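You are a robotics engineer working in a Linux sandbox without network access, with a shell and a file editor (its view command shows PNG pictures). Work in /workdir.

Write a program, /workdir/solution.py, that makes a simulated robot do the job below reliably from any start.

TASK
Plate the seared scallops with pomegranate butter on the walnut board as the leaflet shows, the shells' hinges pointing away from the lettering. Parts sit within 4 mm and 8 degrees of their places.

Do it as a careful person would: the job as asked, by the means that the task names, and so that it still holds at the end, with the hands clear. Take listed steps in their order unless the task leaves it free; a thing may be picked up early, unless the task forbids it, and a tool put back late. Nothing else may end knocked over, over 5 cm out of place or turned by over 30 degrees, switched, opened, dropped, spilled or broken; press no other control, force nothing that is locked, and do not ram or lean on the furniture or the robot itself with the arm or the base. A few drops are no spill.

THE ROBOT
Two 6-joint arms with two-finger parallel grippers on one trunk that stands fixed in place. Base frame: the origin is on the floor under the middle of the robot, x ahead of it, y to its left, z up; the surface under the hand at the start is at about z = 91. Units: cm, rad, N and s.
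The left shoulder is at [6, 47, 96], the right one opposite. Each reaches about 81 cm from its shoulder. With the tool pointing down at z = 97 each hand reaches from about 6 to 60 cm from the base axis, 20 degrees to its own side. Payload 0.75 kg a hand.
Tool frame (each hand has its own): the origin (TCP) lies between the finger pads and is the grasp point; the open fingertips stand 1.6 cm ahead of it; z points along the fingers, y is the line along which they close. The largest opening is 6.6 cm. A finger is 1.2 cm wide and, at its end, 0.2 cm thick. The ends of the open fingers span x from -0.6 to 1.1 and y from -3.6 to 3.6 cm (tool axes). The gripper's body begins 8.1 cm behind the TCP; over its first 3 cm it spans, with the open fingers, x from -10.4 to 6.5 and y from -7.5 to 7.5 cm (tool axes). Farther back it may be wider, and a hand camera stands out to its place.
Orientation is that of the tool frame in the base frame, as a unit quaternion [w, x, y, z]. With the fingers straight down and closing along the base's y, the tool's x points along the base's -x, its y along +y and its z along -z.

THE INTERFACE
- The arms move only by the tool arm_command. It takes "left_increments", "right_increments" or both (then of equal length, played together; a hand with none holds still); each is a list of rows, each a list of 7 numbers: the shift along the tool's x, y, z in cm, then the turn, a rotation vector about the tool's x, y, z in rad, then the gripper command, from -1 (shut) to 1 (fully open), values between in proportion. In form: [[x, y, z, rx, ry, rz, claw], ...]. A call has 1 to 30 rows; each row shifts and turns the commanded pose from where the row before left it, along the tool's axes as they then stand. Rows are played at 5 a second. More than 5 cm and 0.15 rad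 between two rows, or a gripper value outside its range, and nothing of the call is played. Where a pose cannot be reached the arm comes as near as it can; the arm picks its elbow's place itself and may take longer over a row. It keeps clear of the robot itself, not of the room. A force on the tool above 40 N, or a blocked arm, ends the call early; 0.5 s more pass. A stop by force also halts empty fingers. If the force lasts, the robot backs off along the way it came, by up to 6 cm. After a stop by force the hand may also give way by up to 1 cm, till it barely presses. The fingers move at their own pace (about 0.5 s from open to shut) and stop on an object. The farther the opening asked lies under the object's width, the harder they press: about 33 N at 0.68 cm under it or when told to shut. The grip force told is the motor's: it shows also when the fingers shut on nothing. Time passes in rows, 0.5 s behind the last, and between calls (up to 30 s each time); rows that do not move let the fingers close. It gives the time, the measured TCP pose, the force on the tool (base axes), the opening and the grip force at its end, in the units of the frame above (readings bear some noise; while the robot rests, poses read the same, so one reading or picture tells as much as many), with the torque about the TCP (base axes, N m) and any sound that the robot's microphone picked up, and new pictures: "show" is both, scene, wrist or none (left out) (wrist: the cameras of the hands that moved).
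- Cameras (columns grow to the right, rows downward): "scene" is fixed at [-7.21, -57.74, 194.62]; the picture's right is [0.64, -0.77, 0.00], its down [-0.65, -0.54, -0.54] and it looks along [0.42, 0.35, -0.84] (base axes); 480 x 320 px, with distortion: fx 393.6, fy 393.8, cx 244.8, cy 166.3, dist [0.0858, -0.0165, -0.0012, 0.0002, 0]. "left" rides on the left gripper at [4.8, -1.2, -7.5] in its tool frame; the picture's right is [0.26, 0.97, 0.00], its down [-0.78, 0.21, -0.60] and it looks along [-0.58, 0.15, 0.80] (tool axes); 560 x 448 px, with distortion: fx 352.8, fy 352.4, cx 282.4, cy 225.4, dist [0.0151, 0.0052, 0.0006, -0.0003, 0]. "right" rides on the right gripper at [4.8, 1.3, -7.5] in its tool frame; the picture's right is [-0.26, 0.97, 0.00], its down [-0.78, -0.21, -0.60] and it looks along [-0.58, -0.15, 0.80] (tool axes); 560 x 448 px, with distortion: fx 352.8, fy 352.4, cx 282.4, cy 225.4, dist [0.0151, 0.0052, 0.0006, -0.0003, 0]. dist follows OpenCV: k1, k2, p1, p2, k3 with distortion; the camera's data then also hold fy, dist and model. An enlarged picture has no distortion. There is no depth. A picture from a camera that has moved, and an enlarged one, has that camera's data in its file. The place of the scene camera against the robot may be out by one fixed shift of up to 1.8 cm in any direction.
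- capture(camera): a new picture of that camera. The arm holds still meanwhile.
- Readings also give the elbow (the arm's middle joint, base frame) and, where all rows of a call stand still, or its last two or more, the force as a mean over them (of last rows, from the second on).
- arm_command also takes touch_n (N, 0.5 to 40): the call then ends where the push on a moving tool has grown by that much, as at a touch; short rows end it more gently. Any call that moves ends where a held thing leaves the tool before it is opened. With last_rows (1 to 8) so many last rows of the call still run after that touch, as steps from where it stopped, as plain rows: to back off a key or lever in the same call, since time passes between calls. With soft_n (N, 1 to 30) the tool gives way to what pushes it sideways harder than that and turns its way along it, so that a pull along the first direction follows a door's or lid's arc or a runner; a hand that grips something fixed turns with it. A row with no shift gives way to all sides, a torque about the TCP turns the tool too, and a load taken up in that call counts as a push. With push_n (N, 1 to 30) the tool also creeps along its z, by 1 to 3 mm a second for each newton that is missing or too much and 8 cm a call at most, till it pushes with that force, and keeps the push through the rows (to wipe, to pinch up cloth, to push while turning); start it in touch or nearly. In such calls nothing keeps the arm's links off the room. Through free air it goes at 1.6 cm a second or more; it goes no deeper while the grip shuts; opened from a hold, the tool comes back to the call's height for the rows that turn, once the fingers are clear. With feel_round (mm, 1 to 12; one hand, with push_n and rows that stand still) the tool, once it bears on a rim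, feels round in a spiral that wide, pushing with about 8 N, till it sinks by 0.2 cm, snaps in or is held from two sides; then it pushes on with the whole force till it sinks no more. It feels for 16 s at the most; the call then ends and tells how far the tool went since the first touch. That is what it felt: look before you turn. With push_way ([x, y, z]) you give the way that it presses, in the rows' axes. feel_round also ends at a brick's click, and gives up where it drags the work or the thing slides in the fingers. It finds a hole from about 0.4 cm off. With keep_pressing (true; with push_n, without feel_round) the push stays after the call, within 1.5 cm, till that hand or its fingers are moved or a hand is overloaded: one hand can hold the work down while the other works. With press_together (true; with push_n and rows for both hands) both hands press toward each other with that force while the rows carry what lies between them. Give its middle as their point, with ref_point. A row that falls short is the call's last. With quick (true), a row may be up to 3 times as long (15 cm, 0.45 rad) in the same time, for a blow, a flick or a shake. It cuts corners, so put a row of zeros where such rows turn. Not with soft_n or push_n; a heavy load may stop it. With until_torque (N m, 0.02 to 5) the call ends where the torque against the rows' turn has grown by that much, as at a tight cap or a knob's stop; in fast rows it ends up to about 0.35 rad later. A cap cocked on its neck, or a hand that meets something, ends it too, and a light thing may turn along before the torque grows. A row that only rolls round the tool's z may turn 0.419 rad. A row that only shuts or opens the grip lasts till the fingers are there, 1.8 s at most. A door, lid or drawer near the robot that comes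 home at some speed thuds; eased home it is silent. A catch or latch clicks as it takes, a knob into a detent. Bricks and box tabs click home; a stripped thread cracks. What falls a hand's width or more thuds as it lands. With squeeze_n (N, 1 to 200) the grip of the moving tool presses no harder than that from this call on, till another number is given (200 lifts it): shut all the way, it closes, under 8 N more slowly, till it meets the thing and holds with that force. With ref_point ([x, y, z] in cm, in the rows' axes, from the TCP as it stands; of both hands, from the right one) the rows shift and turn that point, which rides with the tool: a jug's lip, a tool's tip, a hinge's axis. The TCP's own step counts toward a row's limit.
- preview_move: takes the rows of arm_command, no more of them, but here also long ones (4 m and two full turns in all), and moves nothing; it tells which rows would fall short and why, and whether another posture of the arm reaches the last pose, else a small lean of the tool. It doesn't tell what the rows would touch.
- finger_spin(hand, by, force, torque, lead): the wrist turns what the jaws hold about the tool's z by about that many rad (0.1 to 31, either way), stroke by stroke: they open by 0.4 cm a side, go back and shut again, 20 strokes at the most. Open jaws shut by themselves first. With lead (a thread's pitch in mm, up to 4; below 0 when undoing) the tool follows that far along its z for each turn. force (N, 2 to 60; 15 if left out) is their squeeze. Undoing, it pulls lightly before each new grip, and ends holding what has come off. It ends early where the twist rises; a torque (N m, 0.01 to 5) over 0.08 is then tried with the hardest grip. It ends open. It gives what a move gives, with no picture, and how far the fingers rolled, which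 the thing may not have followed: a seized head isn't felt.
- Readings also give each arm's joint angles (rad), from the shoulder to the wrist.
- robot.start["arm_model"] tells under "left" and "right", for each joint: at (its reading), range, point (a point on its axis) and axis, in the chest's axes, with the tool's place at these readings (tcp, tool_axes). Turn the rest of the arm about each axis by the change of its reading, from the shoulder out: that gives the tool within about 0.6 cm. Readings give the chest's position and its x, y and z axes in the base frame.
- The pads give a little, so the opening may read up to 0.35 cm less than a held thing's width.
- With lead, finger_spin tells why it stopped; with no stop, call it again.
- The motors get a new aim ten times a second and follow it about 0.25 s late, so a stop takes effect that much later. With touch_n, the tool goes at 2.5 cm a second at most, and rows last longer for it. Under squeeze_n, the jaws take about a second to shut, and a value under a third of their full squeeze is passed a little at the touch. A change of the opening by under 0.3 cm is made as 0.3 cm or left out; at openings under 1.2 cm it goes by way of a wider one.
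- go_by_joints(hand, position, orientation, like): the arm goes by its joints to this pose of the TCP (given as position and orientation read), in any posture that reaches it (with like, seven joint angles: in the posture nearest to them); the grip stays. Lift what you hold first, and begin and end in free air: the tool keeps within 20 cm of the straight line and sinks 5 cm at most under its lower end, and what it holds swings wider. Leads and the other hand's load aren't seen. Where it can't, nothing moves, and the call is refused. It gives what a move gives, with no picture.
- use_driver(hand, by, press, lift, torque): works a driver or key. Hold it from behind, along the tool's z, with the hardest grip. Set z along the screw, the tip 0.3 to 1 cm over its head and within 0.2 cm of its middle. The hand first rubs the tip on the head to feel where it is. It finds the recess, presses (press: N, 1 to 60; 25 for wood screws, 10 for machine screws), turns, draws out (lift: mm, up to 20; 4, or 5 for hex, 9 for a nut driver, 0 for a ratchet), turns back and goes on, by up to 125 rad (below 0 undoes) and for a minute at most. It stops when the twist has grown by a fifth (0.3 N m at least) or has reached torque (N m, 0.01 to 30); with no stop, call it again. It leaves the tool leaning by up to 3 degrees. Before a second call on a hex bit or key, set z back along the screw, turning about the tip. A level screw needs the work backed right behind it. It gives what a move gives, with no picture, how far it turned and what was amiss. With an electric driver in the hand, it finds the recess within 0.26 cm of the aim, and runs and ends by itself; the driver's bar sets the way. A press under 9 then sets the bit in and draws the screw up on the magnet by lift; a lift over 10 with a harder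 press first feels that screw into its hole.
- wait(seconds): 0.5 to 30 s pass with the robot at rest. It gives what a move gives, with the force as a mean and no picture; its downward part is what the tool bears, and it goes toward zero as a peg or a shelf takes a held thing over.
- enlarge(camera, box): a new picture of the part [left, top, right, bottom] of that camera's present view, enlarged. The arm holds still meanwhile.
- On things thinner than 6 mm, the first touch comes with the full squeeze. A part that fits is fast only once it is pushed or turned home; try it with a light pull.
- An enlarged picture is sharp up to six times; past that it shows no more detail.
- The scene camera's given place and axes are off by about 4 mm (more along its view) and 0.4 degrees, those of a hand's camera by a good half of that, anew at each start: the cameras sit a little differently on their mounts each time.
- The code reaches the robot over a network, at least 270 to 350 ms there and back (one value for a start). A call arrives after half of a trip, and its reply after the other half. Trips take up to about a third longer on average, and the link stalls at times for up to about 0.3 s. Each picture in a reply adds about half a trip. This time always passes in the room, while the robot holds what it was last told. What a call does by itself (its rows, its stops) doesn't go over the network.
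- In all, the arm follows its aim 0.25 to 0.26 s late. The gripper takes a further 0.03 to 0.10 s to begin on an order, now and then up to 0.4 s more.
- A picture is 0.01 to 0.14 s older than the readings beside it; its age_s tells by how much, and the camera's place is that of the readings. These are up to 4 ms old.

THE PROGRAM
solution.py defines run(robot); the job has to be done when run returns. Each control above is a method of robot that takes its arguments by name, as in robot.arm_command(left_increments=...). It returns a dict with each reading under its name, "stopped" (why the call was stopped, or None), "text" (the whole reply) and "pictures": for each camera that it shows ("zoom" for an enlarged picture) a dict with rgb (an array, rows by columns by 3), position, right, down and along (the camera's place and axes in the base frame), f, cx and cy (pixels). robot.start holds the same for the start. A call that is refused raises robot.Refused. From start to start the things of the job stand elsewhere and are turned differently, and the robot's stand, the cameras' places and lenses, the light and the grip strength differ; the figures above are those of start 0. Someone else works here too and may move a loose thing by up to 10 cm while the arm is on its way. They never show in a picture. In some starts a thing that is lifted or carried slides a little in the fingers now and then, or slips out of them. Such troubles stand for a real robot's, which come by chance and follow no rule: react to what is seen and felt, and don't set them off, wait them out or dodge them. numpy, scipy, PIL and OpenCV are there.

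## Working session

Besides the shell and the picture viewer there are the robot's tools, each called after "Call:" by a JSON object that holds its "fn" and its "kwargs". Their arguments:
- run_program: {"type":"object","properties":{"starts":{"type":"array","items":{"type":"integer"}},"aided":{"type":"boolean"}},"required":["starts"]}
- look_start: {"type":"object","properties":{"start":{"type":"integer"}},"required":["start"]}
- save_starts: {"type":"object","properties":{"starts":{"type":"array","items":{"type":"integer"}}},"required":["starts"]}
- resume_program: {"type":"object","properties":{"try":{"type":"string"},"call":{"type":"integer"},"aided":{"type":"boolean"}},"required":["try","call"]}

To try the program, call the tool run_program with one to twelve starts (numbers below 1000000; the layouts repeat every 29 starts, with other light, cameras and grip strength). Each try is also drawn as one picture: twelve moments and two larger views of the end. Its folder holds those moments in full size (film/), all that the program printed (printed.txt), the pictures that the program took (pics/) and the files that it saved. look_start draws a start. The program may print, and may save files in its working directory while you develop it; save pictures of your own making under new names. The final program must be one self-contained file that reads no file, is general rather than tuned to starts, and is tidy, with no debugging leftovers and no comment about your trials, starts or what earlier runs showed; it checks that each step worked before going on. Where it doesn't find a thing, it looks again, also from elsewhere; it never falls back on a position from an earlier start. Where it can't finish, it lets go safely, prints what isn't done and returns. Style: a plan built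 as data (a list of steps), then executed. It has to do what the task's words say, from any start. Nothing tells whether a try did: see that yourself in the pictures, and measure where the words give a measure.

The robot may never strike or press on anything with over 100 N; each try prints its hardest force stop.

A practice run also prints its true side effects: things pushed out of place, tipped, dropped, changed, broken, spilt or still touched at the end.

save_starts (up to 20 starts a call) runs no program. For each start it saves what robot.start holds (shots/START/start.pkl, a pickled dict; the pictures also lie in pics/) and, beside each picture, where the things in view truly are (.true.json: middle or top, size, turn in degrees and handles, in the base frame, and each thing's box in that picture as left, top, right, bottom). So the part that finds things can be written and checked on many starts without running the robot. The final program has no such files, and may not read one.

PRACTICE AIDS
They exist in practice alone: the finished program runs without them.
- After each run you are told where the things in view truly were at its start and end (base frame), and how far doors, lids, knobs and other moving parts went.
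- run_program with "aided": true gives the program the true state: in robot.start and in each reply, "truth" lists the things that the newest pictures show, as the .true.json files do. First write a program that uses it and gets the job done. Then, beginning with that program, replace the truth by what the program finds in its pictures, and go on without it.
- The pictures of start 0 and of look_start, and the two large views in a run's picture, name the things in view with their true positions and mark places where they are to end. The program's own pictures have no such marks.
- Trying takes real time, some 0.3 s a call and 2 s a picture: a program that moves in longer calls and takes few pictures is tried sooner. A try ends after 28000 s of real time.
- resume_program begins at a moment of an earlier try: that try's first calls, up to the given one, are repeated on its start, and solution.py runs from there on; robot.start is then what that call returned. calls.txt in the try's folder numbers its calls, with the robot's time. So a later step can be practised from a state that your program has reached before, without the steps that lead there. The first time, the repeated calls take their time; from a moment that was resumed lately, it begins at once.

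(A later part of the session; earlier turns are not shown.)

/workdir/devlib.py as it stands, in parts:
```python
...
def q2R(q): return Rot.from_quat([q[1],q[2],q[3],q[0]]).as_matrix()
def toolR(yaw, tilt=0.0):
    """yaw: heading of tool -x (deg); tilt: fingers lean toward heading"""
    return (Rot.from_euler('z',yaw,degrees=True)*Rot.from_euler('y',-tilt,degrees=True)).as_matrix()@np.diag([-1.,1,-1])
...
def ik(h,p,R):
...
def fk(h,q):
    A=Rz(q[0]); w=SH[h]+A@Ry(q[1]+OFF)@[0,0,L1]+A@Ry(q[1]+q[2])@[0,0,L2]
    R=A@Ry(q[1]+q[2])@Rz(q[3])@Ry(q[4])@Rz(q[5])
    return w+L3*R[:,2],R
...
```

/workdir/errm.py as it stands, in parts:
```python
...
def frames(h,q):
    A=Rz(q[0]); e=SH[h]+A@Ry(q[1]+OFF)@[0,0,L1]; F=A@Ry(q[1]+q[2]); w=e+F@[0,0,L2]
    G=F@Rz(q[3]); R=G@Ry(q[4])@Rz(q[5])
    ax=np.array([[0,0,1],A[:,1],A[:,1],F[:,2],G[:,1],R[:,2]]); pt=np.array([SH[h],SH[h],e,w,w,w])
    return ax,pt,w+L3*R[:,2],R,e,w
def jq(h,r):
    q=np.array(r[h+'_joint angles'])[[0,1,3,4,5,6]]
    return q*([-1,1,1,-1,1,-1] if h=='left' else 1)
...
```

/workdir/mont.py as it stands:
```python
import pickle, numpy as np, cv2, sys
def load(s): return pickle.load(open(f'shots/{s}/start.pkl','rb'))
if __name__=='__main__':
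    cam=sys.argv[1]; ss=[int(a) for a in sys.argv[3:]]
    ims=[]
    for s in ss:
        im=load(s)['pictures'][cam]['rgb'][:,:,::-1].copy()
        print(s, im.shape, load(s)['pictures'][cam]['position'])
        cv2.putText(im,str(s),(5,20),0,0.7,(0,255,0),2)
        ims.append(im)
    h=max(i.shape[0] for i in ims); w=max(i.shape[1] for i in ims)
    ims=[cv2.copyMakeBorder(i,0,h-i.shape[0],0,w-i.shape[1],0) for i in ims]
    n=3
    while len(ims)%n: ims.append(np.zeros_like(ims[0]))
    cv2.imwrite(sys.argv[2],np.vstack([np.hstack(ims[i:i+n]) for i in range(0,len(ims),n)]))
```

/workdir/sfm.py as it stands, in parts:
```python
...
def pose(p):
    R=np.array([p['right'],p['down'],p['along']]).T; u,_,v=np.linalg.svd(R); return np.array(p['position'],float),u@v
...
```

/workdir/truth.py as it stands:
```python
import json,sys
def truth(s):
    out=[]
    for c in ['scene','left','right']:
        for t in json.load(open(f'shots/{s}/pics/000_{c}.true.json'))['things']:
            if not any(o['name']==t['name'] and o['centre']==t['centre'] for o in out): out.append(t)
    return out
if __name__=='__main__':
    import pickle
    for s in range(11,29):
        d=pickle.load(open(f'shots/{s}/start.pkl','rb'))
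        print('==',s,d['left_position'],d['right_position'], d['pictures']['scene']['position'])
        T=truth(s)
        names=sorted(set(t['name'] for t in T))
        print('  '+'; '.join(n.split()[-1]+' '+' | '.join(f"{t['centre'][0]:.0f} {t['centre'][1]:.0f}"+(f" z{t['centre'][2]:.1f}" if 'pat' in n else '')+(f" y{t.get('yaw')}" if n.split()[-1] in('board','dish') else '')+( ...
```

Call:
{"fn": "run_program", "kwargs": {"starts": [0]}}

```text
start 0: the program ran to its end; ended at 528 s after 322 calls; force stops 0; side effects: none; picture: runs/008_start0/film.png
truly, at the start (base frame, cm): walnut serving board middle [48.7, 5.3, 92.0], turned -87.0 degrees; shell dish middle [51.9, 35.9, 92.2], turned -80.0 degrees; seared king scallop middle [33.7, 20.2, 92.7], turned -87.0 degrees; pomegranate butter pat middle [33.2, -14.0, 92.0], turned -77.0 degrees; shell dish middle [36.7, 37.3, 92.2], turned -83.0 degrees; seared king scallop middle [34.0, 13.0, 92.7], turned -17.0 degrees; pomegranate butter pat middle [32.0, -7.6, 91.6], turned -159.0 degrees; shell dish middle [50.6, 55.4, 92.2], turned 99.0 degrees; seared king scallop middle [34.4, 5.9, 92.7], turned 53.0 degrees; pomegranate butter pat middle [44.4, -23.2, 91.6], turned -120.0 degrees; pomegranate jelly cup middle [50.3, -22.0, 92.8], turned -106.0 degrees; lemon half middle [35.2, -22.1, 92.5], turned -179.0 degrees; steel resting tray middle [34.0, 13.0, 91.4], turned -87.0 degrees; butter slate middle [36.6, -9.0, 91.3], turned -85.0 degrees; leaflet middle [43.5, -49.9, 104.3], turned -89.0 degrees; measuring jug middle [67.5, -26.0, 98.2], turned 20.0 degrees
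truly, at the end (base frame, cm): walnut serving board middle [48.7, 5.3, 92.0], turned -87.0 degrees; shell dish middle [51.9, 35.9, 92.2], turned -80.0 degrees; seared king scallop middle [33.7, 20.2, 92.7], turned -87.0 degrees; pomegranate butter pat middle [33.2, -14.0, 92.0], turned -77.0 degrees; shell dish middle [36.7, 37.3, 92.2], turned -83.0 degrees; seared king scallop middle [34.0, 13.0, 92.7], turned -17.0 degrees; pomegranate butter pat middle [32.0, -7.6, 91.6], turned -159.0 degrees; seared king scallop middle [34.4, 5.9, 92.7], turned 53.0 degrees; pomegranate butter pat middle [44.4, -23.2, 91.6], turned -120.0 degrees; pomegranate jelly cup middle [50.3, -22.0, 92.8], turned -106.0 degrees; lemon half middle [35.2, -22.1, 92.5], turned -179.0 degrees; steel resting tray middle [34.0, 13.0, 91.4], turned -87.0 degrees; butter slate middle [36.6, -9.0, 91.3], turned -85.0 degrees; leaflet middle [43.5, -49.9, 104.3], turned -89.0 degrees; salt mill head middle [79.1, 31.2, 107.5], turned to 0.0 degrees (shut 0.0, open 360.0); salt mill middle [79.1, 31.2, 97.9], turned -90.0 degrees
truly, parts that move: salt mill head turns from 0 (shut) to 360 (open) degrees: 0 at the start, 0 to 0 on the way, 0 at the end; steel roll-top box lid turns from 0 (shut) to 78 (open) degrees: -0 at the start, -0 to -0 on the way, -0 at the end
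joint 0 step 0.06 mm/step 0.586804508366059 -0.0 0.2 0.7 0.8 3.2 4.0 5.9 7.9 7.9 9.4 10.9 12.6 12.9 12.9 13.0 13.2 13.0 13.1 11.9 11.7 10.3 8.9 8.6 6.8 6.7 5.1 5.0 4.8 4.5 2.2 2.1 -1.8 -1.9 -1.9 -4.0 -5.2
joint 1 step 0.15 mm/step 1.4818861585729712 -0.0 0.1 1.8 1.8 1.9 2.5 4.5 5.6 5.7 7.5 8.0 8.2 11.3 11.2 11.3 11.1 11.1 10.1 9.8 10.0 10.0 9.9 9.8 9.7 9.7 9.5 9.1 6.2 5.8 5.7 5.1 5.0 2.5 2.2 1.1 0.6
joint 2 step 0.2 mm/step 1.3926180837466724 0.0 2.2 4.2 5.0 6.1 7.0 8.6 8.6 9.2 9.1 9.9 10.1 12.1 14.8 14.8 14.6 14.4 11.6 11.3 9.0 8.8 7.4 7.1 5.3 5.1 4.9 1.9 1.6 0.3 -2.5 -3.6 -3.6 -3.4 -4.4 -7.4 -8.4
joint 4 step 0.15 mm/step 0.5235987753801239 3.0 3.4 4.6 5.4 5.6 7.4 8.6 11.4 11.7 12.7 14.7 14.6 17.2 16.8 16.8 16.7 16.6 16.7 16.4 12.9 12.9 12.6 8.6 7.7 7.0 6.8 6.1 5.9 2.5 2.5 2.5 1.4 -2.2 -2.2 -1.8 -2.1
  desc 0.7 0.8 0.9 0.9 1.0 1.3 1.3 1.2 0.6 0.4 0.7 0.6 0.4 0.6 0.6 1.0 0.7 0.9 0.8 0.9
  desc -0.8 -1.1 -0.9 -0.8 -0.8 -1.0 -1.1 -1.0 -0.8 -0.5 -0.8 -0.7 -0.8 -0.8 -0.8 -1.1 -0.6 -0.8 -0.7 -1.0
  desc -7.5 -8.4 -9.3 -10.2 -10.5 -11.4 -11.9 -12.2 -14.8 -16.6 -16.3 -16.3 -18.9 -19.6 -19.5 -19.2 -21.6 -21.9 -21.9 -22.8
  wait ['0.8 -0.9 -22.8', '0.6 -0.9 -22.8', '0.5 -0.8 -22.7', '0.4 -0.8 -22.6']
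  rep 5 ['-2.3 0.9 -24.1', '-3.0 1.8 -18.7', '-1.5 1.9 -23.5', '-3.5 2.6 -16.3']
  rep 12 ['-3.3 2.0 -24.0', '-5.1 2.0 -18.3', '-3.9 3.8 -22.1', '-4.7 4.1 -17.2']
  rep 25 ['-5.8 4.0 -22.0', '-4.7 3.1 -17.9', '-5.4 2.6 -18.9', '-6.0 4.3 -12.2']
  dither 1 ['-5.6 4.1 -18.4', '-7.2 3.5 -13.6', '-6.2 5.2 -14.5', '-7.0 4.5 -12.6']
  dither 2 ['-6.7 1.9 -14.1', '-6.8 4.4 -14.5', '-7.3 4.8 -14.5', '-7.4 3.3 -12.1']
  desc -4.1 -4.2 -4.2 -4.3 -4.1 -4.2 -4.2 -4.2 -4.3 -5.0 -5.0 -5.2 -5.2 -4.7 -5.0 -5.1 -4.7 -5.0 -5.3 -5.4
  desc 5.7 5.6 5.6 5.6 5.4 5.4 5.4 5.4 5.5 5.3 5.5 5.4 5.5 5.0 5.2 5.2 4.9 5.2 5.2 5.6
  desc 2.9 2.2 1.8 0.8 -0.3 -1.0 -1.5 -2.8 -3.2 -4.9 -5.5 -6.3 -7.2 -7.3 -8.8 -9.0 -9.8 -11.2 -12.4 -13.4
  wait ['-5.6 5.7 -13.7', '-5.7 5.5 -13.8', '-5.8 5.6 -14.0', '-5.9 5.6 -14.1']
  rep 5 ['-4.8 4.3 -6.1', '-5.9 4.8 0.1', '-4.0 5.4 -7.0', '-5.4 6.2 0.2']
  rep 12 ['-5.3 4.2 -5.4', '-6.5 5.5 -0.9', '-4.6 5.1 -5.7', '-5.1 5.7 0.8']
  rep 25 ['-4.5 4.2 -3.6', '-6.1 5.8 -1.2', '-4.8 5.0 -5.5', '-5.2 5.0 0.0']
  dither 1 ['-6.3 5.2 -5.5', '-5.8 6.2 -6.2', '-4.7 6.5 -6.0', '-5.2 5.3 -5.8']
  dither 2 ['-6.3 5.1 -3.8', '-5.9 6.5 -4.3', '-5.7 6.0 -5.7', '-4.8 6.5 -5.9']
```

```bash
cd /workdir; python3 - <<'EOF'
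from sfm import *
from mont import load
for s in range(29):
    d=load(s); p=d['pictures']['left']; C,R=pose(p); T=q2R(d['left_orientation'])
    p2=d['pictures']['right']; C2,R2=pose(p2); T2=q2R(d['right_orientation'])
    print(s,p['rgb'].shape[:2],p['f'],p['cx'],p['cy'],p['dist'][:2],T.T@(C-d['left_position']),T.T@R[:,2],T.T@R[:,0],'|',T2.T@(C2-d['right_position']),p['model'],d['pictures']['scene']['model'],d['left_width'])
EOF
python3 mont.py left view/a.png 1 2 3 5 7 9 12 15 18 >/dev/null; python3 -c "
import cv2
a=cv2.imread('/workdir/view/a.png'); cv2.imwrite('/workdir/view/a.png',cv2.resize(a,None,fx=.8,fy=.8,interpolation=cv2.INTER_AREA))"
```

```text
0 (448, 560) 352.8 282.4 225.4 [0.02 0.01] [ 4.78 -1.17 -7.46] [-0.58  0.15  0.8 ] [0.26 0.97 0.  ] | [ 4.72  1.29 -7.49] radial radial 6.59
1 (448, 560) 352.8 282.4 225.4 [0.02 0.01] [ 4.85 -1.28 -7.5 ] [-0.58  0.15  0.8 ] [ 0.26  0.97 -0.  ] | [ 4.75  1.32 -7.5 ] radial radial 6.6
2 (448, 560) 352.8 282.4 225.4 [0.02 0.01] [ 4.83 -1.3  -7.45] [-0.58  0.15  0.8 ] [ 0.26  0.97 -0.  ] | [ 4.78  1.31 -7.49] radial radial 6.6
3 (448, 560) 352.8 282.4 225.4 [0.02 0.01] [ 4.76 -1.18 -7.45] [-0.58  0.15  0.8 ] [0.26 0.97 0.  ] | [ 4.73  1.27 -7.49] radial radial 6.61
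4 (448, 560) 352.8 282.4 225.4 [0.02 0.01] [ 4.76 -1.16 -7.49] [-0.58  0.15  0.8 ] [0.26 0.97 0.  ] | [ 4.67  1.27 -7.49] radial radial 6.61
5 (448, 560) 352.8 282.4 225.4 [0.02 0.01] [ 4.82 -1.25 -7.47] [-0.58  0.15  0.8 ] [0.26 0.97 0.  ] | [ 4.75  1.31 -7.49] radial radial 6.59
6 (448, 560) 352.8 282.4 225.4 [0.02 0.01] [ 4.71 -1.24 -7.49] [-0.58  0.15  0.8 ] [0.26 0.97 0.  ] | [ 4.72  1.23 -7.53] radial radial 6.6
7 (448, 560) 352.8 282.4 225.4 [0.02 0.01] [ 4.76 -1.19 -7.47] [-0.58  0.15  0.8 ] [0.26 0.97 0.  ] | [ 4.7   1.29 -7.5 ] radial radial 6.61
8 (448, 560) 352.8 282.4 225.4 [0.02 0.01] [ 4.64 -1.35 -7.45] [-0.58  0.15  0.8 ] [ 0.26  0.97 -0.  ] | [ 4.8   1.19 -7.48] radial radial 6.59
9 (448, 560) 352.8 282.4 225.4 [0.02 0.01] [ 4.85 -1.33 -7.44] [-0.58  0.15  0.8 ] [ 0.26  0.97 -0.  ] | [ 4.82  1.3  -7.49] radial radial 6.61
10 (448, 560) 352.8 282.4 225.4 [0.02 0.01] [ 4.8  -1.16 -7.44] [-0.57  0.15  0.8 ] [ 0.26  0.97 -0.  ] | [ 4.7   1.29 -7.51] radial radial 6.59
11 (448, 560) 352.8 282.4 225.4 [0.02 0.01] [ 4.76 -1.35 -7.44] [-0.58  0.15  0.8 ] [0.26 0.97 0.  ] | [ 4.82  1.22 -7.51] radial radial 6.6
12 (448, 560) 352.8 282.4 225.4 [0.02 0.01] [ 4.73 -1.17 -7.45] [-0.58  0.15  0.8 ] [ 0.26  0.97 -0.  ] | [ 4.69  1.26 -7.48] radial radial 6.6
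13 (448, 560) 352.8 282.4 225.4 [0.02 0.01] [ 4.84 -1.23 -7.47] [-0.58  0.15  0.8 ] [0.26 0.97 0.  ] | [ 4.74  1.3  -7.51] radial radial 6.59
14 (448, 560) 352.8 282.4 225.4 [0.02 0.01] [ 4.77 -1.34 -7.46] [-0.58  0.15  0.8 ] [ 0.26  0.97 -0.  ] | [ 4.83  1.27 -7.5 ] radial radial 6.6
15 (448, 560) 352.8 282.4 225.4 [0.02 0.01] [ 4.79 -1.17 -7.47] [-0.58  0.15  0.8 ] [ 0.26  0.97 -0.  ] | [ 4.72  1.24 -7.5 ] radial radial 6.6
16 (448, 560) 352.8 282.4 225.4 [0.02 0.01] [ 4.71 -1.23 -7.45] [-0.58  0.15  0.8 ] [ 0.26  0.97 -0.  ] | [ 4.7   1.25 -7.51] radial radial 6.6
17 (448, 560) 352.8 282.4 225.4 [0.02 0.01] [ 4.78 -1.36 -7.46] [-0.58  0.15  0.8 ] [ 0.26  0.97 -0.  ] | [ 4.82  1.27 -7.48] radial radial 6.59
18 (448, 560) 352.8 282.4 225.4 [0.02 0.01] [ 4.89 -1.28 -7.48] [-0.58  0.15  0.8 ] [ 0.26  0.97 -0.  ] | [ 4.78  1.36 -7.51] radial radial 6.6
19 (448, 560) 352.8 282.4 225.4 [0.02 0.01] [ 4.83 -1.33 -7.43] [-0.58  0.15  0.8 ] [0.26 0.97 0.  ] | [ 4.82  1.31 -7.49] radial radial 6.61
20 (448, 560) 352.8 282.4 225.4 [0.02 0.01] [ 4.78 -1.37 -7.48] [-0.58  0.15  0.8 ] [0.26 0.97 0.  ] | [ 4.81  1.27 -7.51] radial radial 6.59
21 (448, 560) 352.8 282.4 225.4 [0.02 0.01] [ 4.8  -1.36 -7.46] [-0.58  0.15  0.8 ] [ 0.26  0.97 -0.  ] | [ 4.82  1.27 -7.5 ] radial radial 6.6
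22 (448, 560) 352.8 282.4 225.4 [0.02 0.01] [ 4.86 -1.26 -7.47] [-0.58  0.15  0.8 ] [0.26 0.97 0.  ] | [ 4.74  1.32 -7.5 ] radial radial 6.6
23 (448, 560) 352.8 282.4 225.4 [0.02 0.01] [ 4.82 -1.24 -7.5 ] [-0.58  0.15  0.8 ] [0.25 0.97 0.  ] | [ 4.78  1.27 -7.49] radial radial 6.59
24 (448, 560) 352.8 282.4 225.4 [0.02 0.01] [ 4.84 -1.35 -7.47] [-0.58  0.15  0.8 ] [0.26 0.97 0.  ] | [ 4.82  1.29 -7.48] radial radial 6.6
25 (448, 560) 352.8 282.4 225.4 [0.02 0.01] [ 4.84 -1.23 -7.47] [-0.58  0.15  0.8 ] [ 0.26  0.97 -0.  ] | [ 4.74  1.31 -7.51] radial radial 6.6
26 (448, 560) 352.8 282.4 225.4 [0.02 0.01] [ 4.78 -1.36 -7.49] [-0.58  0.15  0.8 ] [ 0.25  0.97 -0.  ] | [ 4.82  1.3  -7.48] radial radial 6.59
27 (448, 560) 352.8 282.4 225.4 [0.02 0.01] [ 4.71 -1.34 -7.48] [-0.58  0.15  0.8 ] [ 0.26  0.97 -0.  ] | [ 4.76  1.22 -7.52] radial radial 6.6
28 (448, 560) 352.8 282.4 225.4 [0.02 0.01] [ 4.7  -1.19 -7.46] [-0.58  0.15  0.8 ] [0.26 0.97 0.  ] | [ 4.69  1.19 -7.51] radial radial 6.59
```

View /workdir/view/a.png

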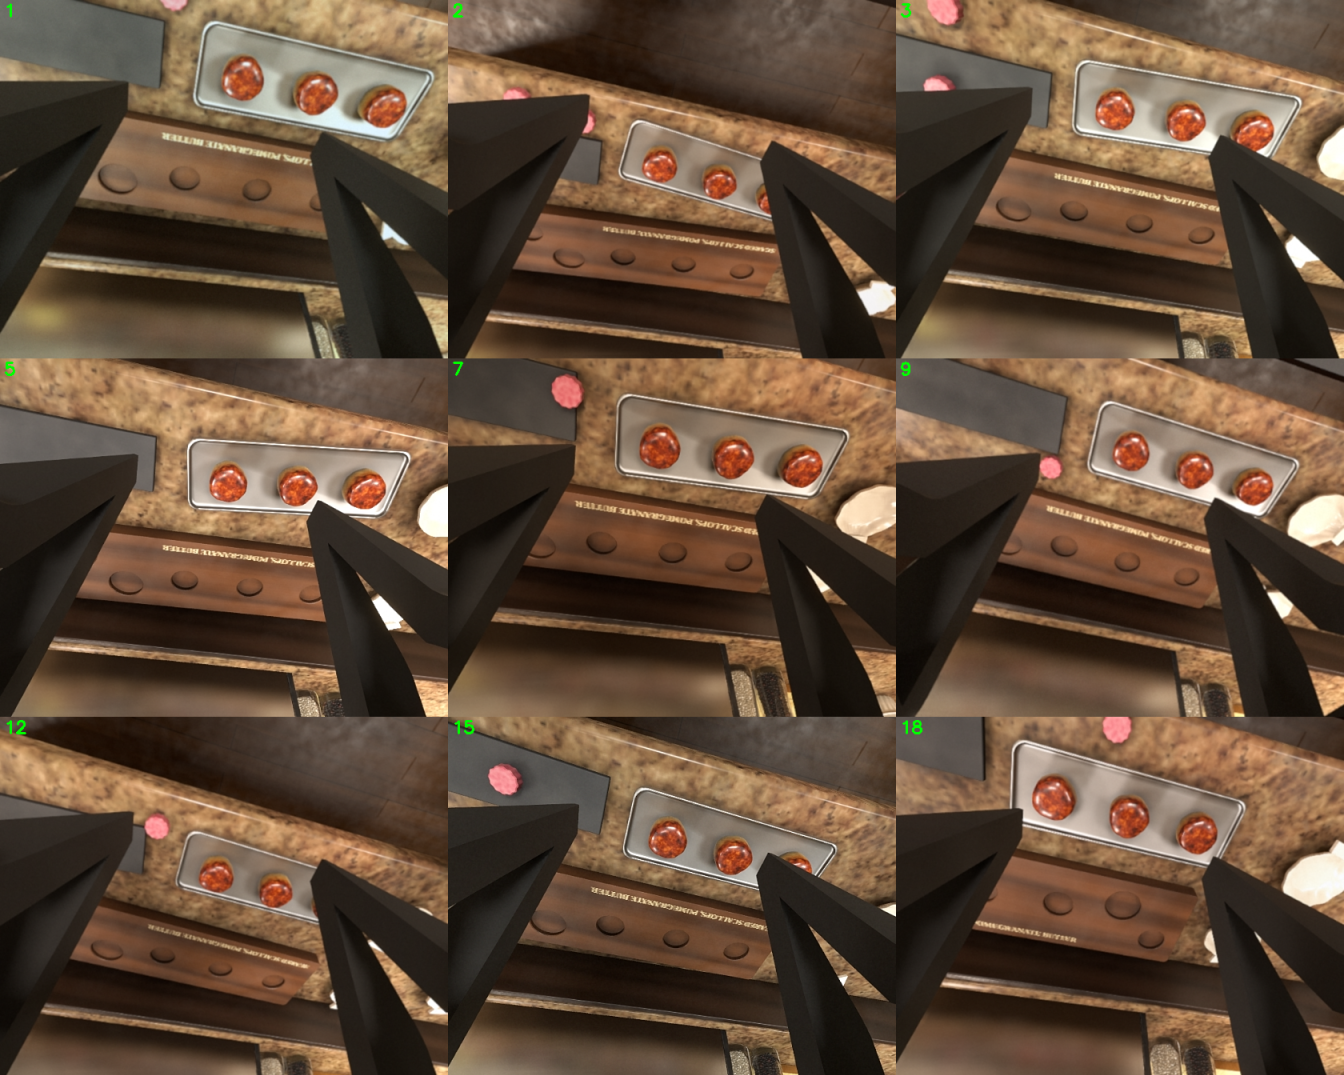

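```bash
cd /workdir; python3 - <<'EOF'
from errm import *
V,T,fm,M=pickle.load(open('runs/006_start0/sfm2.pkl','rb'))
for h in('left','right'):
    W=[v for v in V if v['h']==h]
    A=np.array([q2R(v['r'][h+'_orientation']).T@(v['C']-v['r'][h+'_position']) for v in W])
    print(h,A[0],A[1:].mean(0),A[1:].std(0)*10)
    Q=Rot.from_matrix([q2R(v['r'][h+'_orientation']).T@v['R'] for v in W]); m=Q.mean()
    print(np.round(m.as_matrix(),4).tolist(),(m.inv()*Q).as_rotvec(degrees=True).std(0))
    print([(round(v['p']['age_s'],2),np.round((a-A[1:].mean(0))*10,1).tolist()) for v,a in zip(W[:12],A)])
    E=np.array([fk(h,jq(h,v['r']))[0]-v['r'][h+'_position'] for v in W]); print('fk',E.mean(0),E.std(0))
    E=np.array([fk(h,jq(h,v['r']))[0]+fk(h,jq(h,v['r']))[1]@A[1:].mean(0)-v['C'] for v in W]); print('fk-cam',E.mean(0),E.std(0))
L=pickle.load(open('runs/008_start0/log.pkl','rb'))
print([r['right_position'] for n,k,r in L[5:25]])
EOF
```

```text
left [ 4.78 -1.17 -7.46] [ 4.8  -1.19 -7.47] [0.51 0.31 0.17]
[[0.2567, -0.776, -0.5761], [0.9665, 0.206, 0.1531], [-0.0002, -0.5961, 0.8029]] [0.05 0.04 0.05]
[(0.08, [-0.2, 0.2, 0.1]), (0.09, [-1.0, -0.1, 0.0]), (0.09, [0.3, 0.1, 0.0]), (0.1, [0.3, -0.1, 0.0]), (0.08, [0.5, -0.5, -0.1]), (0.11, [0.4, -0.3, -0.2]), (0.08, [-0.5, 0.1, 0.1]), (0.09, [-0.2, 0.1, 0.0]), (0.09, [0.8, -0.8, -0.0]), (0.09, [0.5, 0.2, -0.2]), (0.09, [0.7, -0.5, -0.2]), (0.11, [0.6, -0.2, 0.3])]
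fk [ 0.03 -0.02 -0.03] [0.03 0.03 0.03]
fk-cam [ 0.04 -0.05 -0.02] [0.05 0.03 0.03]
right [ 4.72  1.29 -7.49] [ 4.72  1.25 -7.49] [0.2  0.37 0.22]
[[-0.2555, -0.7763, -0.5763], [0.9668, -0.2052, -0.1522], [-0.0002, -0.5961, 0.8029]] [0.05 0.05 0.04]
[(0.09, [0.0, 0.4, 0.0]), (0.08, [0.2, -0.3, -0.0]), (0.11, [0.3, -0.6, -0.3]), (0.09, [0.4, 0.6, -0.1]), (0.1, [-0.4, 0.1, -0.4]), (0.09, [-0.0, -0.2, -0.0]), (0.1, [0.1, -0.2, 0.4]), (0.08, [0.2, -0.4, -0.2]), (0.08, [0.0, 0.5, 0.2]), (0.08, [0.0, 0.6, 0.0]), (0.11, [-0.1, 0.2, 0.0]), (0.09, [-0.1, 0.1, -0.1])]
fk [ 0.02  0.03 -0.04] [0.03 0.02 0.04]
fk-cam [ 0.01  0.02 -0.04] [0.03 0.03 0.04]
[[22.16, -24.87, 119.17], [22.15, -24.87, 119.17], [22.15, -24.88, 119.17], [22.14, -24.89, 119.17], [22.14, -24.89, 119.17], [22.13, -24.9, 119.17], [22.14, -24.89, 119.2], [22.14, -24.89, 119.21], [22.13, -24.9, 119.21], [22.13, -24.9, 119.21], [22.13, -24.91, 119.21], [22.12, -24.91, 119.22], [22.12, -24.92, 119.22], [22.11, -24.92, 119.22], [22.11, -24.93, 119.22], [22.11, -24.93, 119.23], [22.1, -24.94, 119.23], [22.1, -24.94, 119.23], [22.1, -24.94, 119.24], [22.07, -24.97, 119.23]]
```

```bash
cd /workdir; cat > fric4.py <<'EOF'
from errm import *
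L=pickle.load(open(sys.argv[1]+'/log.pkl','rb')); a,b=int(sys.argv[2]),int(sys.argv[3])
h='left'
p=np.array(L[0][2][h+'_position'])+[0,0,.65];R=toolR(0); D=[]
for i,(n,k,r) in enumerate(L[1:]):
    if h+'_increments' not in k or n!='arm_command': continue
    for row in k[h+'_increments']:
        p=p+R@row[:3]; R=R@Rot.from_rotvec(row[3:6]).as_matrix()
    qc=ik(h,p,R)[0]; qm=ik(h,r[h+'_position'],q2R(r[h+'_orientation']))[0]
    if qc is None: continue
    ax,pt,P,_,e,w=frames(h,qm); Jc=np.vstack([np.cross(ax,P-pt).T/100,ax.T])
    tau=Jc.T@np.r_[r[h+'_wrist_force'],r[h+'_moment']]
    if a<=i<b: D.append((np.degrees(qm-qc),tau))
D=np.array(D)
for j in range(6):
    c=np.polyfit(D[:,1,j],D[:,0,j],1); print(j,'deg/Nm',c,'res',(D[:,0,j]-np.polyval(c,D[:,1,j])).std().round(2),'lag sd',D[:,0,j].std().round(2),'tau range',np.percentile(D[:,1,j],[3,97]))
EOF
python3 fric4.py runs/007_start0 3 45;python3 fric4.py runs/007_start0 50 94; python3 fric4.py runs/007_start0 97 140; python3 fric4.py runs/008_start0 2 150; python3 - <<'EOF'
from truth import *
seen=set()
for s in range(29):
    for t in truth(s):
        if t['name'] not in seen: seen.add(t['name']); print(s,{k:v for k,v in t.items() if k in('name','centre','size','yaw','foot_top_z')})
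EOF
df -h /workdir | tail -1
```

```text
0 deg/Nm [0.32 0.36] res 0.16 lag sd 0.17 tau range [-0.45  0.41]
1 deg/Nm [0.12 0.56] res 0.44 lag sd 0.45 tau range [-1.06  1.79]
2 deg/Nm [0.17 0.47] res 0.2 lag sd 0.44 tau range [-3.3   3.17]
3 deg/Nm [ 0.39 -0.28] res 0.15 lag sd 0.16 tau range [-0.33  0.2 ]
4 deg/Nm [-0.08 -0.04] res 0.24 lag sd 0.26 tau range [-1.97  1.61]
5 deg/Nm [2.82 0.76] res 0.24 lag sd 0.25 tau range [-0.03  0.04]
0 deg/Nm [0.13 0.13] res 0.16 lag sd 0.17 tau range [-0.46  0.65]
1 deg/Nm [-0.04  1.22] res 0.69 lag sd 0.7 tau range [-2.11  2.94]
2 deg/Nm [0.11 0.47] res 0.34 lag sd 0.49 tau range [-4.93  4.51]
3 deg/Nm [ 0.49 -0.43] res 0.17 lag sd 0.18 tau range [-0.2  0.2]
4 deg/Nm [-0.05  0.06] res 0.3 lag sd 0.32 tau range [-3.88  3.1 ]
5 deg/Nm [0.87 0.54] res 0.19 lag sd 0.2 tau range [-0.06  0.05]
0 deg/Nm [0.14 0.02] res 0.11 lag sd 0.11 tau range [-0.48  0.4 ]
1 deg/Nm [-0.17  0.59] res 0.62 lag sd 0.67 tau range [-1.75  2.52]
2 deg/Nm [0.08 1.46] res 0.34 lag sd 0.45 tau range [-5.04  4.88]
3 deg/Nm [ 0.64 -0.54] res 0.18 lag sd 0.19 tau range [-0.21  0.19]
4 deg/Nm [-0.02 -0.23] res 0.3 lag sd 0.3 tau range [-4.18  3.52]
5 deg/Nm [-0.34  0.55] res 0.18 lag sd 0.18 tau range [-0.06  0.08]
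0 deg/Nm [0.05 0.11] res 0.07 lag sd 0.08 tau range [-0.58  0.57]
1 deg/Nm [0.08 0.71] res 0.41 lag sd 0.42 tau range [-1.75  2.35]
2 deg/Nm [0.02 0.41] res 0.3 lag sd 0.31 tau range [-3.51  4.46]
3 deg/Nm [-0.13 -0.4 ] res 0.1 lag sd 0.1 tau range [-0.22  0.18]
4 deg/Nm [0.07 0.23] res 0.27 lag sd 0.29 tau range [-2.53  2.96]
5 deg/Nm [0.2  0.58] res 0.14 lag sd 0.14 tau range [-0.05  0.05]
0 {'name': 'walnut serving board', 'centre': [48.7, 5.3, 92.0], 'size': [38.0, 11.5, 2.0], 'yaw': -87.0, 'foot_top_z': [91.0, 93.0]}
0 {'name': 'shell dish', 'centre': [51.9, 35.9, 92.2], 'size': [7.3, 7.9, 2.4], 'yaw': -80.0, 'foot_top_z': [91.0, 93.4]}
0 {'name': 'seared king scallop', 'centre': [33.7, 20.2, 92.7], 'size': [3.9, 3.8, 2.6], 'yaw': -87.0, 'foot_top_z': [91.4, 94.0]}
0 {'name': 'pomegranate butter pat', 'centre': [33.2, -14.0, 92.0], 'size': [2.4, 2.4, 1.2], 'yaw': -77.0, 'foot_top_z': [90.9, 93.1]}
0 {'name': 'pomegranate jelly cup', 'centre': [50.3, -22.0, 92.8], 'size': [4.4, 4.4, 3.7], 'yaw': -106.0, 'foot_top_z': [91.0, 94.7]}
0 {'name': 'lemon half', 'centre': [35.2, -22.1, 92.5], 'size': [4.7, 4.7, 3.0], 'yaw': -179.0, 'foot_top_z': [91.0, 94.0]}
0 {'name': 'steel resting tray', 'centre': [34.0, 13.0, 91.4], 'size': [23.0, 8.0, 0.9], 'yaw': -87.0, 'foot_top_z': [91.0, 91.9]}
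0 {'name': 'butter slate', 'centre': [36.6, -9.0, 91.3], 'size': [17.0, 6.0, 0.7], 'yaw': -85.0, 'foot_top_z': [91.0, 91.7]}
0 {'name': 'leaflet', 'centre': [43.5, -49.9, 104.3], 'size': [42.0, 19.3, 26.5], 'yaw': -89.0, 'foot_top_z': [91.0, 117.5]}
0 {'name': 'measuring jug', 'centre': [67.5, -26.0, 98.2], 'size': [17.3, 12.0, 14.5], 'yaw': 20.0, 'foot_top_z': [91.0, 105.5]}
11 {'name': 'pepper mill head', 'centre': [73.9, 32.8, 107.5]}
20 {'name': 'steel roll-top box', 'centre': [70.6, 13.5, 100.2], 'size': [38.0, 26.2, 18.5], 'yaw': 90.0, 'foot_top_z': [91.0, 109.5]}
23 {'name': 'utensil crock', 'centre': [70.0, -45.0, 99.0], 'size': [12.5, 12.2, 16.0], 'yaw': -90.0, 'foot_top_z': [91.0, 107.0]}
28 {'name': 'salt mill head', 'centre': [74.1, 41.2, 107.5]}
/dev/vda        252G  1.8G   80G   3% /
```

```bash
mkdir -p /workdir/src /workdir/dev; cd /workdir; cat > dev/logger.py <<'EOF'


# ---- development harness (not part of the final program)
import pickle as _pickle, traceback as _tb, time as _time
class _Logged:
    def __init__(s, robot):
        s._r = robot; s.start = robot.start; s.Refused = robot.Refused; s.log = []; s.n = 0
        s._add('start', None, robot.start)
    def _add(s, name, k, r):
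        r = dict(r); r.pop('text', None) if name != 'arm_command' or not r.get('stopped') else None
        pics = {}
        for c, p in r.get('pictures', {}).items():
            p = dict(p); p['png'] = cv2.imencode('.png', p.pop('rgb'), [cv2.IMWRITE_PNG_COMPRESSION, 1])[1].tobytes(); pics[c] = p
        r['pictures'] = pics
        s.log.append((name, k, r))
    def __getattr__(s, name):
        def f(**k):
            r = getattr(s._r, name)(**k); s.n += 1
            if r.get('stopped') or 'sound' in r.get('text', '') or 'heard' in r.get('text', ''):
                print('   [call %d]' % s.n, r.get('stopped'), [l for l in r['text'].split('\n') if 'sound' in l or 'heard' in l])
            s._add(name, k, r); return r
        return f
_run = run
def run(robot):
    global DEV
    DEV = lg = _Logged(robot); t = _time.time()
    try: _run(lg)
    except Exception: _tb.print_exc(file=__import__('sys').stdout); raise
    finally:
        _pickle.dump(lg.log, open('log.pkl', 'wb')); print('real s', round(_time.time() - t), 'calls', lg.n)
EOF
cat > src/10_geometry.py <<'EOF'
"""Plate three scallops in shells, with butter, jelly and lemon, on the walnut board.

The arms calibrate themselves on the pattern of the counter, survey it with the hand cameras, and
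then work through PLAN. Each part is found anew before it is taken, measured in the fingers before
it is set down, and measured again where it lies. Lengths are in cm.
"""
import itertools
from dataclasses import dataclass, field

import cv2
import numpy as np
from scipy.optimize import least_squares
from scipy.spatial.transform import Rotation

TABLE = 91.0
HANDS = ("left", "right")
UP = np.array([0.0, 0.0, 1.0])


class Trouble(Exception):
    """A step did not work out."""


# ---------------------------------------------------------------- poses

def rot_x(a):
    c, s = np.cos(a), np.sin(a)
    return np.array([[1.0, 0, 0], [0, c, -s], [0, s, c]])


def rot_y(a):
    c, s = np.cos(a), np.sin(a)
    return np.array([[c, 0, s], [0, 1.0, 0], [-s, 0, c]])


def rot_z(a):
    c, s = np.cos(a), np.sin(a)
    return np.array([[c, -s, 0], [s, c, 0], [0, 0, 1.0]])


def rot(vector):
    return cv2.Rodrigues(np.asarray(vector, float))[0]


def rotvec(matrix):
    return Rotation.from_matrix(matrix).as_rotvec()


def wrap(a):
    return (a + np.pi) % (2 * np.pi) - np.pi


def pose(position=(0, 0, 0), rotation=None):
    T = np.eye(4)
    T[:3, 3] = position
    if rotation is not None:
        T[:3, :3] = rotation
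    return T


def inv(T):
    return pose(-T[:3, :3].T @ T[:3, 3], T[:3, :3].T)


def apply(T, points):
    return np.asarray(points, float) @ T[:3, :3].T + T[:3, 3]


def shifted(T, shift):
    return pose(T[:3, 3] + shift, T[:3, :3])


def flat(x, y, z, yaw=0.0):
    return pose((x, y, z), rot_z(yaw))


def yaw_of(T):
    return np.arctan2(T[1, 0] - T[0, 1], T[0, 0] + T[1, 1])


def tilt_of(T):
    return np.arccos(np.clip(T[2, 2], -1, 1))


def apart(A, B):
    """Distance between two poses, seen from above."""
    return np.linalg.norm(A[:2, 3] - B[:2, 3])


def pointing(heading, tilt=0.0, lean=0.0):
    """Tool axes with the fingers down and the camera facing the heading (all in degrees).

    The tilt swings the fingers toward the heading, the lean swings them to the left of it.
    """
    heading, tilt, lean = np.radians([heading, tilt, lean])
    return rot_z(heading) @ rot_x(lean) @ rot_y(-tilt) @ np.diag([-1.0, 1.0, -1.0])


def ring(radius, z, count=48):
    a = np.arange(count) * 2 * np.pi / count
    return np.stack([radius * np.cos(a), radius * np.sin(a), np.full(count, float(z))], 1)


# ---------------------------------------------------------------- kinematics

SHOULDER = {"left": np.array([6.0, 47.0, 96.0]), "right": np.array([6.0, -47.0, 96.0])}
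UPPER_ARM, FOREARM, HAND = np.hypot(30.0, 6.0), 30.0, 20.0
ELBOW_BEND = np.arctan2(6.0, 30.0)
REACH = 59.3


def joints_for(hand, T):
    """Joint angles of the ideal arm for a tool pose; beyond its reach the arm is taken as straight."""
    wrist = T[:3, 3] - HAND * T[:3, 2] - SHOULDER[hand]
    span = np.clip(np.linalg.norm(wrist), 5.0, UPPER_ARM + FOREARM - 1e-6)
    rise = np.arccos((UPPER_ARM ** 2 + span ** 2 - FOREARM ** 2) / (2 * UPPER_ARM * span))
    bend = np.arccos((span ** 2 - UPPER_ARM ** 2 - FOREARM ** 2) / (2 * UPPER_ARM * FOREARM))
    waist = np.arctan2(wrist[1], wrist[0])
    shoulder = np.arctan2(np.hypot(wrist[0], wrist[1]), wrist[2]) - rise - ELBOW_BEND
    elbow = bend + ELBOW_BEND
    M = (rot_z(waist) @ rot_y(shoulder + elbow)).T @ T[:3, :3]
    return np.array([waist, shoulder, elbow, np.arctan2(M[1, 2], M[0, 2]),
                     np.arccos(np.clip(M[2, 2], -1, 1)), np.arctan2(M[2, 1], -M[2, 0])])


def links(hand, q):
    """Elbow, wrist and tool pose of the ideal arm."""
    waist = rot_z(q[0])
    forearm = waist @ rot_y(q[1] + q[2])
    elbow = SHOULDER[hand] + UPPER_ARM * (waist @ rot_y(q[1] + ELBOW_BEND))[:, 2]
    wrist = elbow + FOREARM * forearm[:, 2]
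    R = forearm @ rot_z(q[3]) @ rot_y(q[4]) @ rot_z(q[5])
    return elbow, wrist, pose(wrist + HAND * R[:, 2], R)


def reachable(hand, T, reach=REACH):
    if not 25.0 < np.linalg.norm(T[:3, 3] - HAND * T[:3, 2] - SHOULDER[hand]) < reach:
        return False
    q = joints_for(hand, T)
    return abs(q[0]) < 1.9 and abs(q[3]) < 1.2 and 0.45 < q[4] < 2.12 and abs(q[5]) < 2.95


class Calibration:
    """How an arm truly stands when its motors read certain angles."""

    # joint zeros, sag under the arm's weight, place and tilt of the foot, place and turn of the camera
    SPREAD = np.r_[np.radians([2, 2, 2, 3, 3, 3]), np.radians([0.3] * 4), 0.3, 0.3, 0.5,
                   np.radians([0.5, 0.5]), [0.2] * 3, np.radians([0.25] * 3)]

    def __init__(self, hand, mount, values=None):
        self.hand, self.mount = hand, mount
        self.values = v = np.zeros(len(self.SPREAD)) if values is None else values
        self.foot = pose(SHOULDER[hand] + v[10:13], rot([v[13], v[14], 0])) @ pose(-SHOULDER[hand])
        self.camera = pose(mount[:3, 3] + v[15:18], rot(v[18:21]) @ mount[:3, :3])

    def error(self, q):
        forearm = np.sin(q[1] + q[2])
        hand = forearm * np.cos(q[4]) + np.cos(q[1] + q[2]) * np.sin(q[4]) * np.cos(q[3])
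        load = [np.sin(q[1] + ELBOW_BEND) + 0.6 * forearm + 0.15 * hand, forearm + 0.25 * hand,
                -forearm * np.sin(q[3]) * np.sin(q[4]), hand]
        return self.values[:6] + np.r_[0, self.values[6:10] * load, 0]

    def tool(self, q):
        return self.foot @ links(self.hand, q + self.error(q))[2]

    def joints(self, T):
        q = joints_for(self.hand, inv(self.foot) @ T)
        return q - self.error(q - self.error(q))
EOF
cat > dev/e5.py <<'EOF'
SURVEY = {
 "left": [(30,2,110,-75,22),(37,7,109,-45,14),(28,14,112,-15,0),(40,22,109,-15,0),(27,30,112,5,-8),(40,36,110,40,-10),(26,44,112,-10,-10),(39,48,110,-70,-12),(27,58,112,10,-10),(40,62,110,-20,-14),(34,56,110,80,5),(42,50,110,0,-20)],
 "right": [(20,-32,114,5,-5),(23,-20,113,-15,-5),(24,-22,112,80,0),(26,-8,112,10,0),(32,-5,110,-70,0),(38,-6,110,-35,3),(31,4,110,55,18),(38,-3,109,20,12),(22,0,112,-5,0),(30,-9,111,-100,-5)]}
PARK = {"left": (24,52,115,10,0), "right": (16,-38,116,30,0)}
class Mini:
    def __init__(s,robot):
        s.r=robot; s.cmd={h:pose(np.array(robot.start[h+'_position'])+[0,0,.65],pointing(0)) for h in HANDS}; s.claw={h:1. for h in HANDS}
    def go(s,h,a,show=None,hold=1):
        T=pose(a[:3],pointing(*a[3:]))
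        if not reachable(h,T,60): print('unreachable',h,a); return
        q0,q1=joints_for(h,s.cmd[h]),joints_for(h,T); A=s.cmd[h]
        rv=rotvec(A[:3,:3].T@T[:3,:3]); n=int(max(1,np.linalg.norm(T[:3,3]-A[:3,3])/3,np.abs(q1-q0).max()/.09))+1
        Ts=[links(h,q0+(q1-q0)*t)[2] for t in np.arange(1,n+1)/n]+[T]*hold; rows=[]
        for B in Ts:
            D=inv(s.cmd[h])@B; rows.append([*map(float,D[:3,3]),*map(float,rotvec(D[:3,:3])),s.claw[h]]); s.cmd[h]=B
        for i in range(0,len(rows),30):
            r=s.r.arm_command(**{h+'_increments':rows[i:i+30]},**({'show':show} if show and i+30>=len(rows) else {}))
        return r
def run(robot):
    m=Mini(robot)
    m.go('right',PARK['right'])
    for a in SURVEY['left']: m.go('left',a,'wrist')
    m.go('left',PARK['left'])
    for a in SURVEY['right']: m.go('right',a,'wrist')
    b=[t for t in robot.start['truth'] if 'board' in t['name']][0]['centre']; bx,by=b[:2]
    rng=np.random.default_rng(int(bx*10))
    for h in ('right','left'):
        n=0
        if h=='left': m.go('right',(24,-10,112,30,0)); m.go('right',PARK['right'])
        for k in range(3000):
            x=bx+rng.uniform(-20,-2); y=by+(rng.uniform(-20,45) if h=='left' else rng.uniform(-20,0))
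            hd=np.degrees(np.arctan2(y-SHOULDER[h][1],x-6))
            a=(x,y,rng.uniform(101,103),hd+rng.uniform(-100,100)*rng.integers(2),rng.uniform(0,30))
            if reachable(h,pose(a[:3],pointing(*a[3:])),58.5):
                m.go(h,a,'wrist'); n+=1
                if n==10: break
    m.go('left',(30,20,112,0,0))
EOF
cat src/10_geometry.py dev/e5.py dev/logger.py > solution.py; python3 - <<'EOF'
import sys; sys.path.insert(0,'/workdir')
from solution import *
for h in HANDS:
    for a in SURVEY[h]+[PARK[h]]:
        T=pose(a[:3],pointing(*a[3:]))
        if not reachable(h,T): print(h,a,joints_for(h,T).round(2),np.linalg.norm(T[:3, 3] - HAND * T[:3, 2] - SHOULDER[h]))
EOF
```

```text
right (32, -5, 110, -70, 0) [1.02 0.63 0.49 0.   2.03 2.24] 59.9666574022598
right (38, -6, 110, -35, 3) [ 0.93  0.79  0.2  -0.06  2.15  1.5 ] 62.08532954937219
right (31, 4, 110, 55, 18) [ 1.13  0.74  0.31 -0.05  1.78  0.15] 60.50584848829694
right (38, -3, 109, 20, 12) [ 0.99  0.76  0.3  -0.13  1.92  0.58] 60.51781251839695
right (22, 0, 112, -5, 0) [1.24 0.75 0.2  0.   2.2  1.33] 61.326992425847855
```

```bash
cd /workdir; python3 - <<'EOF'
s=open('dev/e5.py').read()
s=s.replace("(32,-5,110,-70,0),(38,-6,110,-35,3),(31,4,110,55,18),(38,-3,109,20,12),(22,0,112,-5,0),(30,-9,111,-100,-5)","(30,-6,109,-70,0),(34,-9,109,-35,0),(30,2,109,55,18),(36,-5,109,20,12),(22,-3,110,-5,0),(28,-10,111,-100,-5)")
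open('dev/e5.py','w').write(s)
EOF
cat src/10_geometry.py dev/e5.py dev/logger.py > solution.py; python3 - <<'EOF'
import sys; sys.path.insert(0,'/workdir')
from solution import *
for h in HANDS:
    for a in SURVEY[h]+[PARK[h]]:
        T=pose(a[:3],pointing(*a[3:]))
        if not reachable(h,T): print(h,a,joints_for(h,T).round(2),np.linalg.norm(T[:3, 3] - HAND * T[:3, 2] - SHOULDER[h]))
EOF
```

```text
(no output)
```

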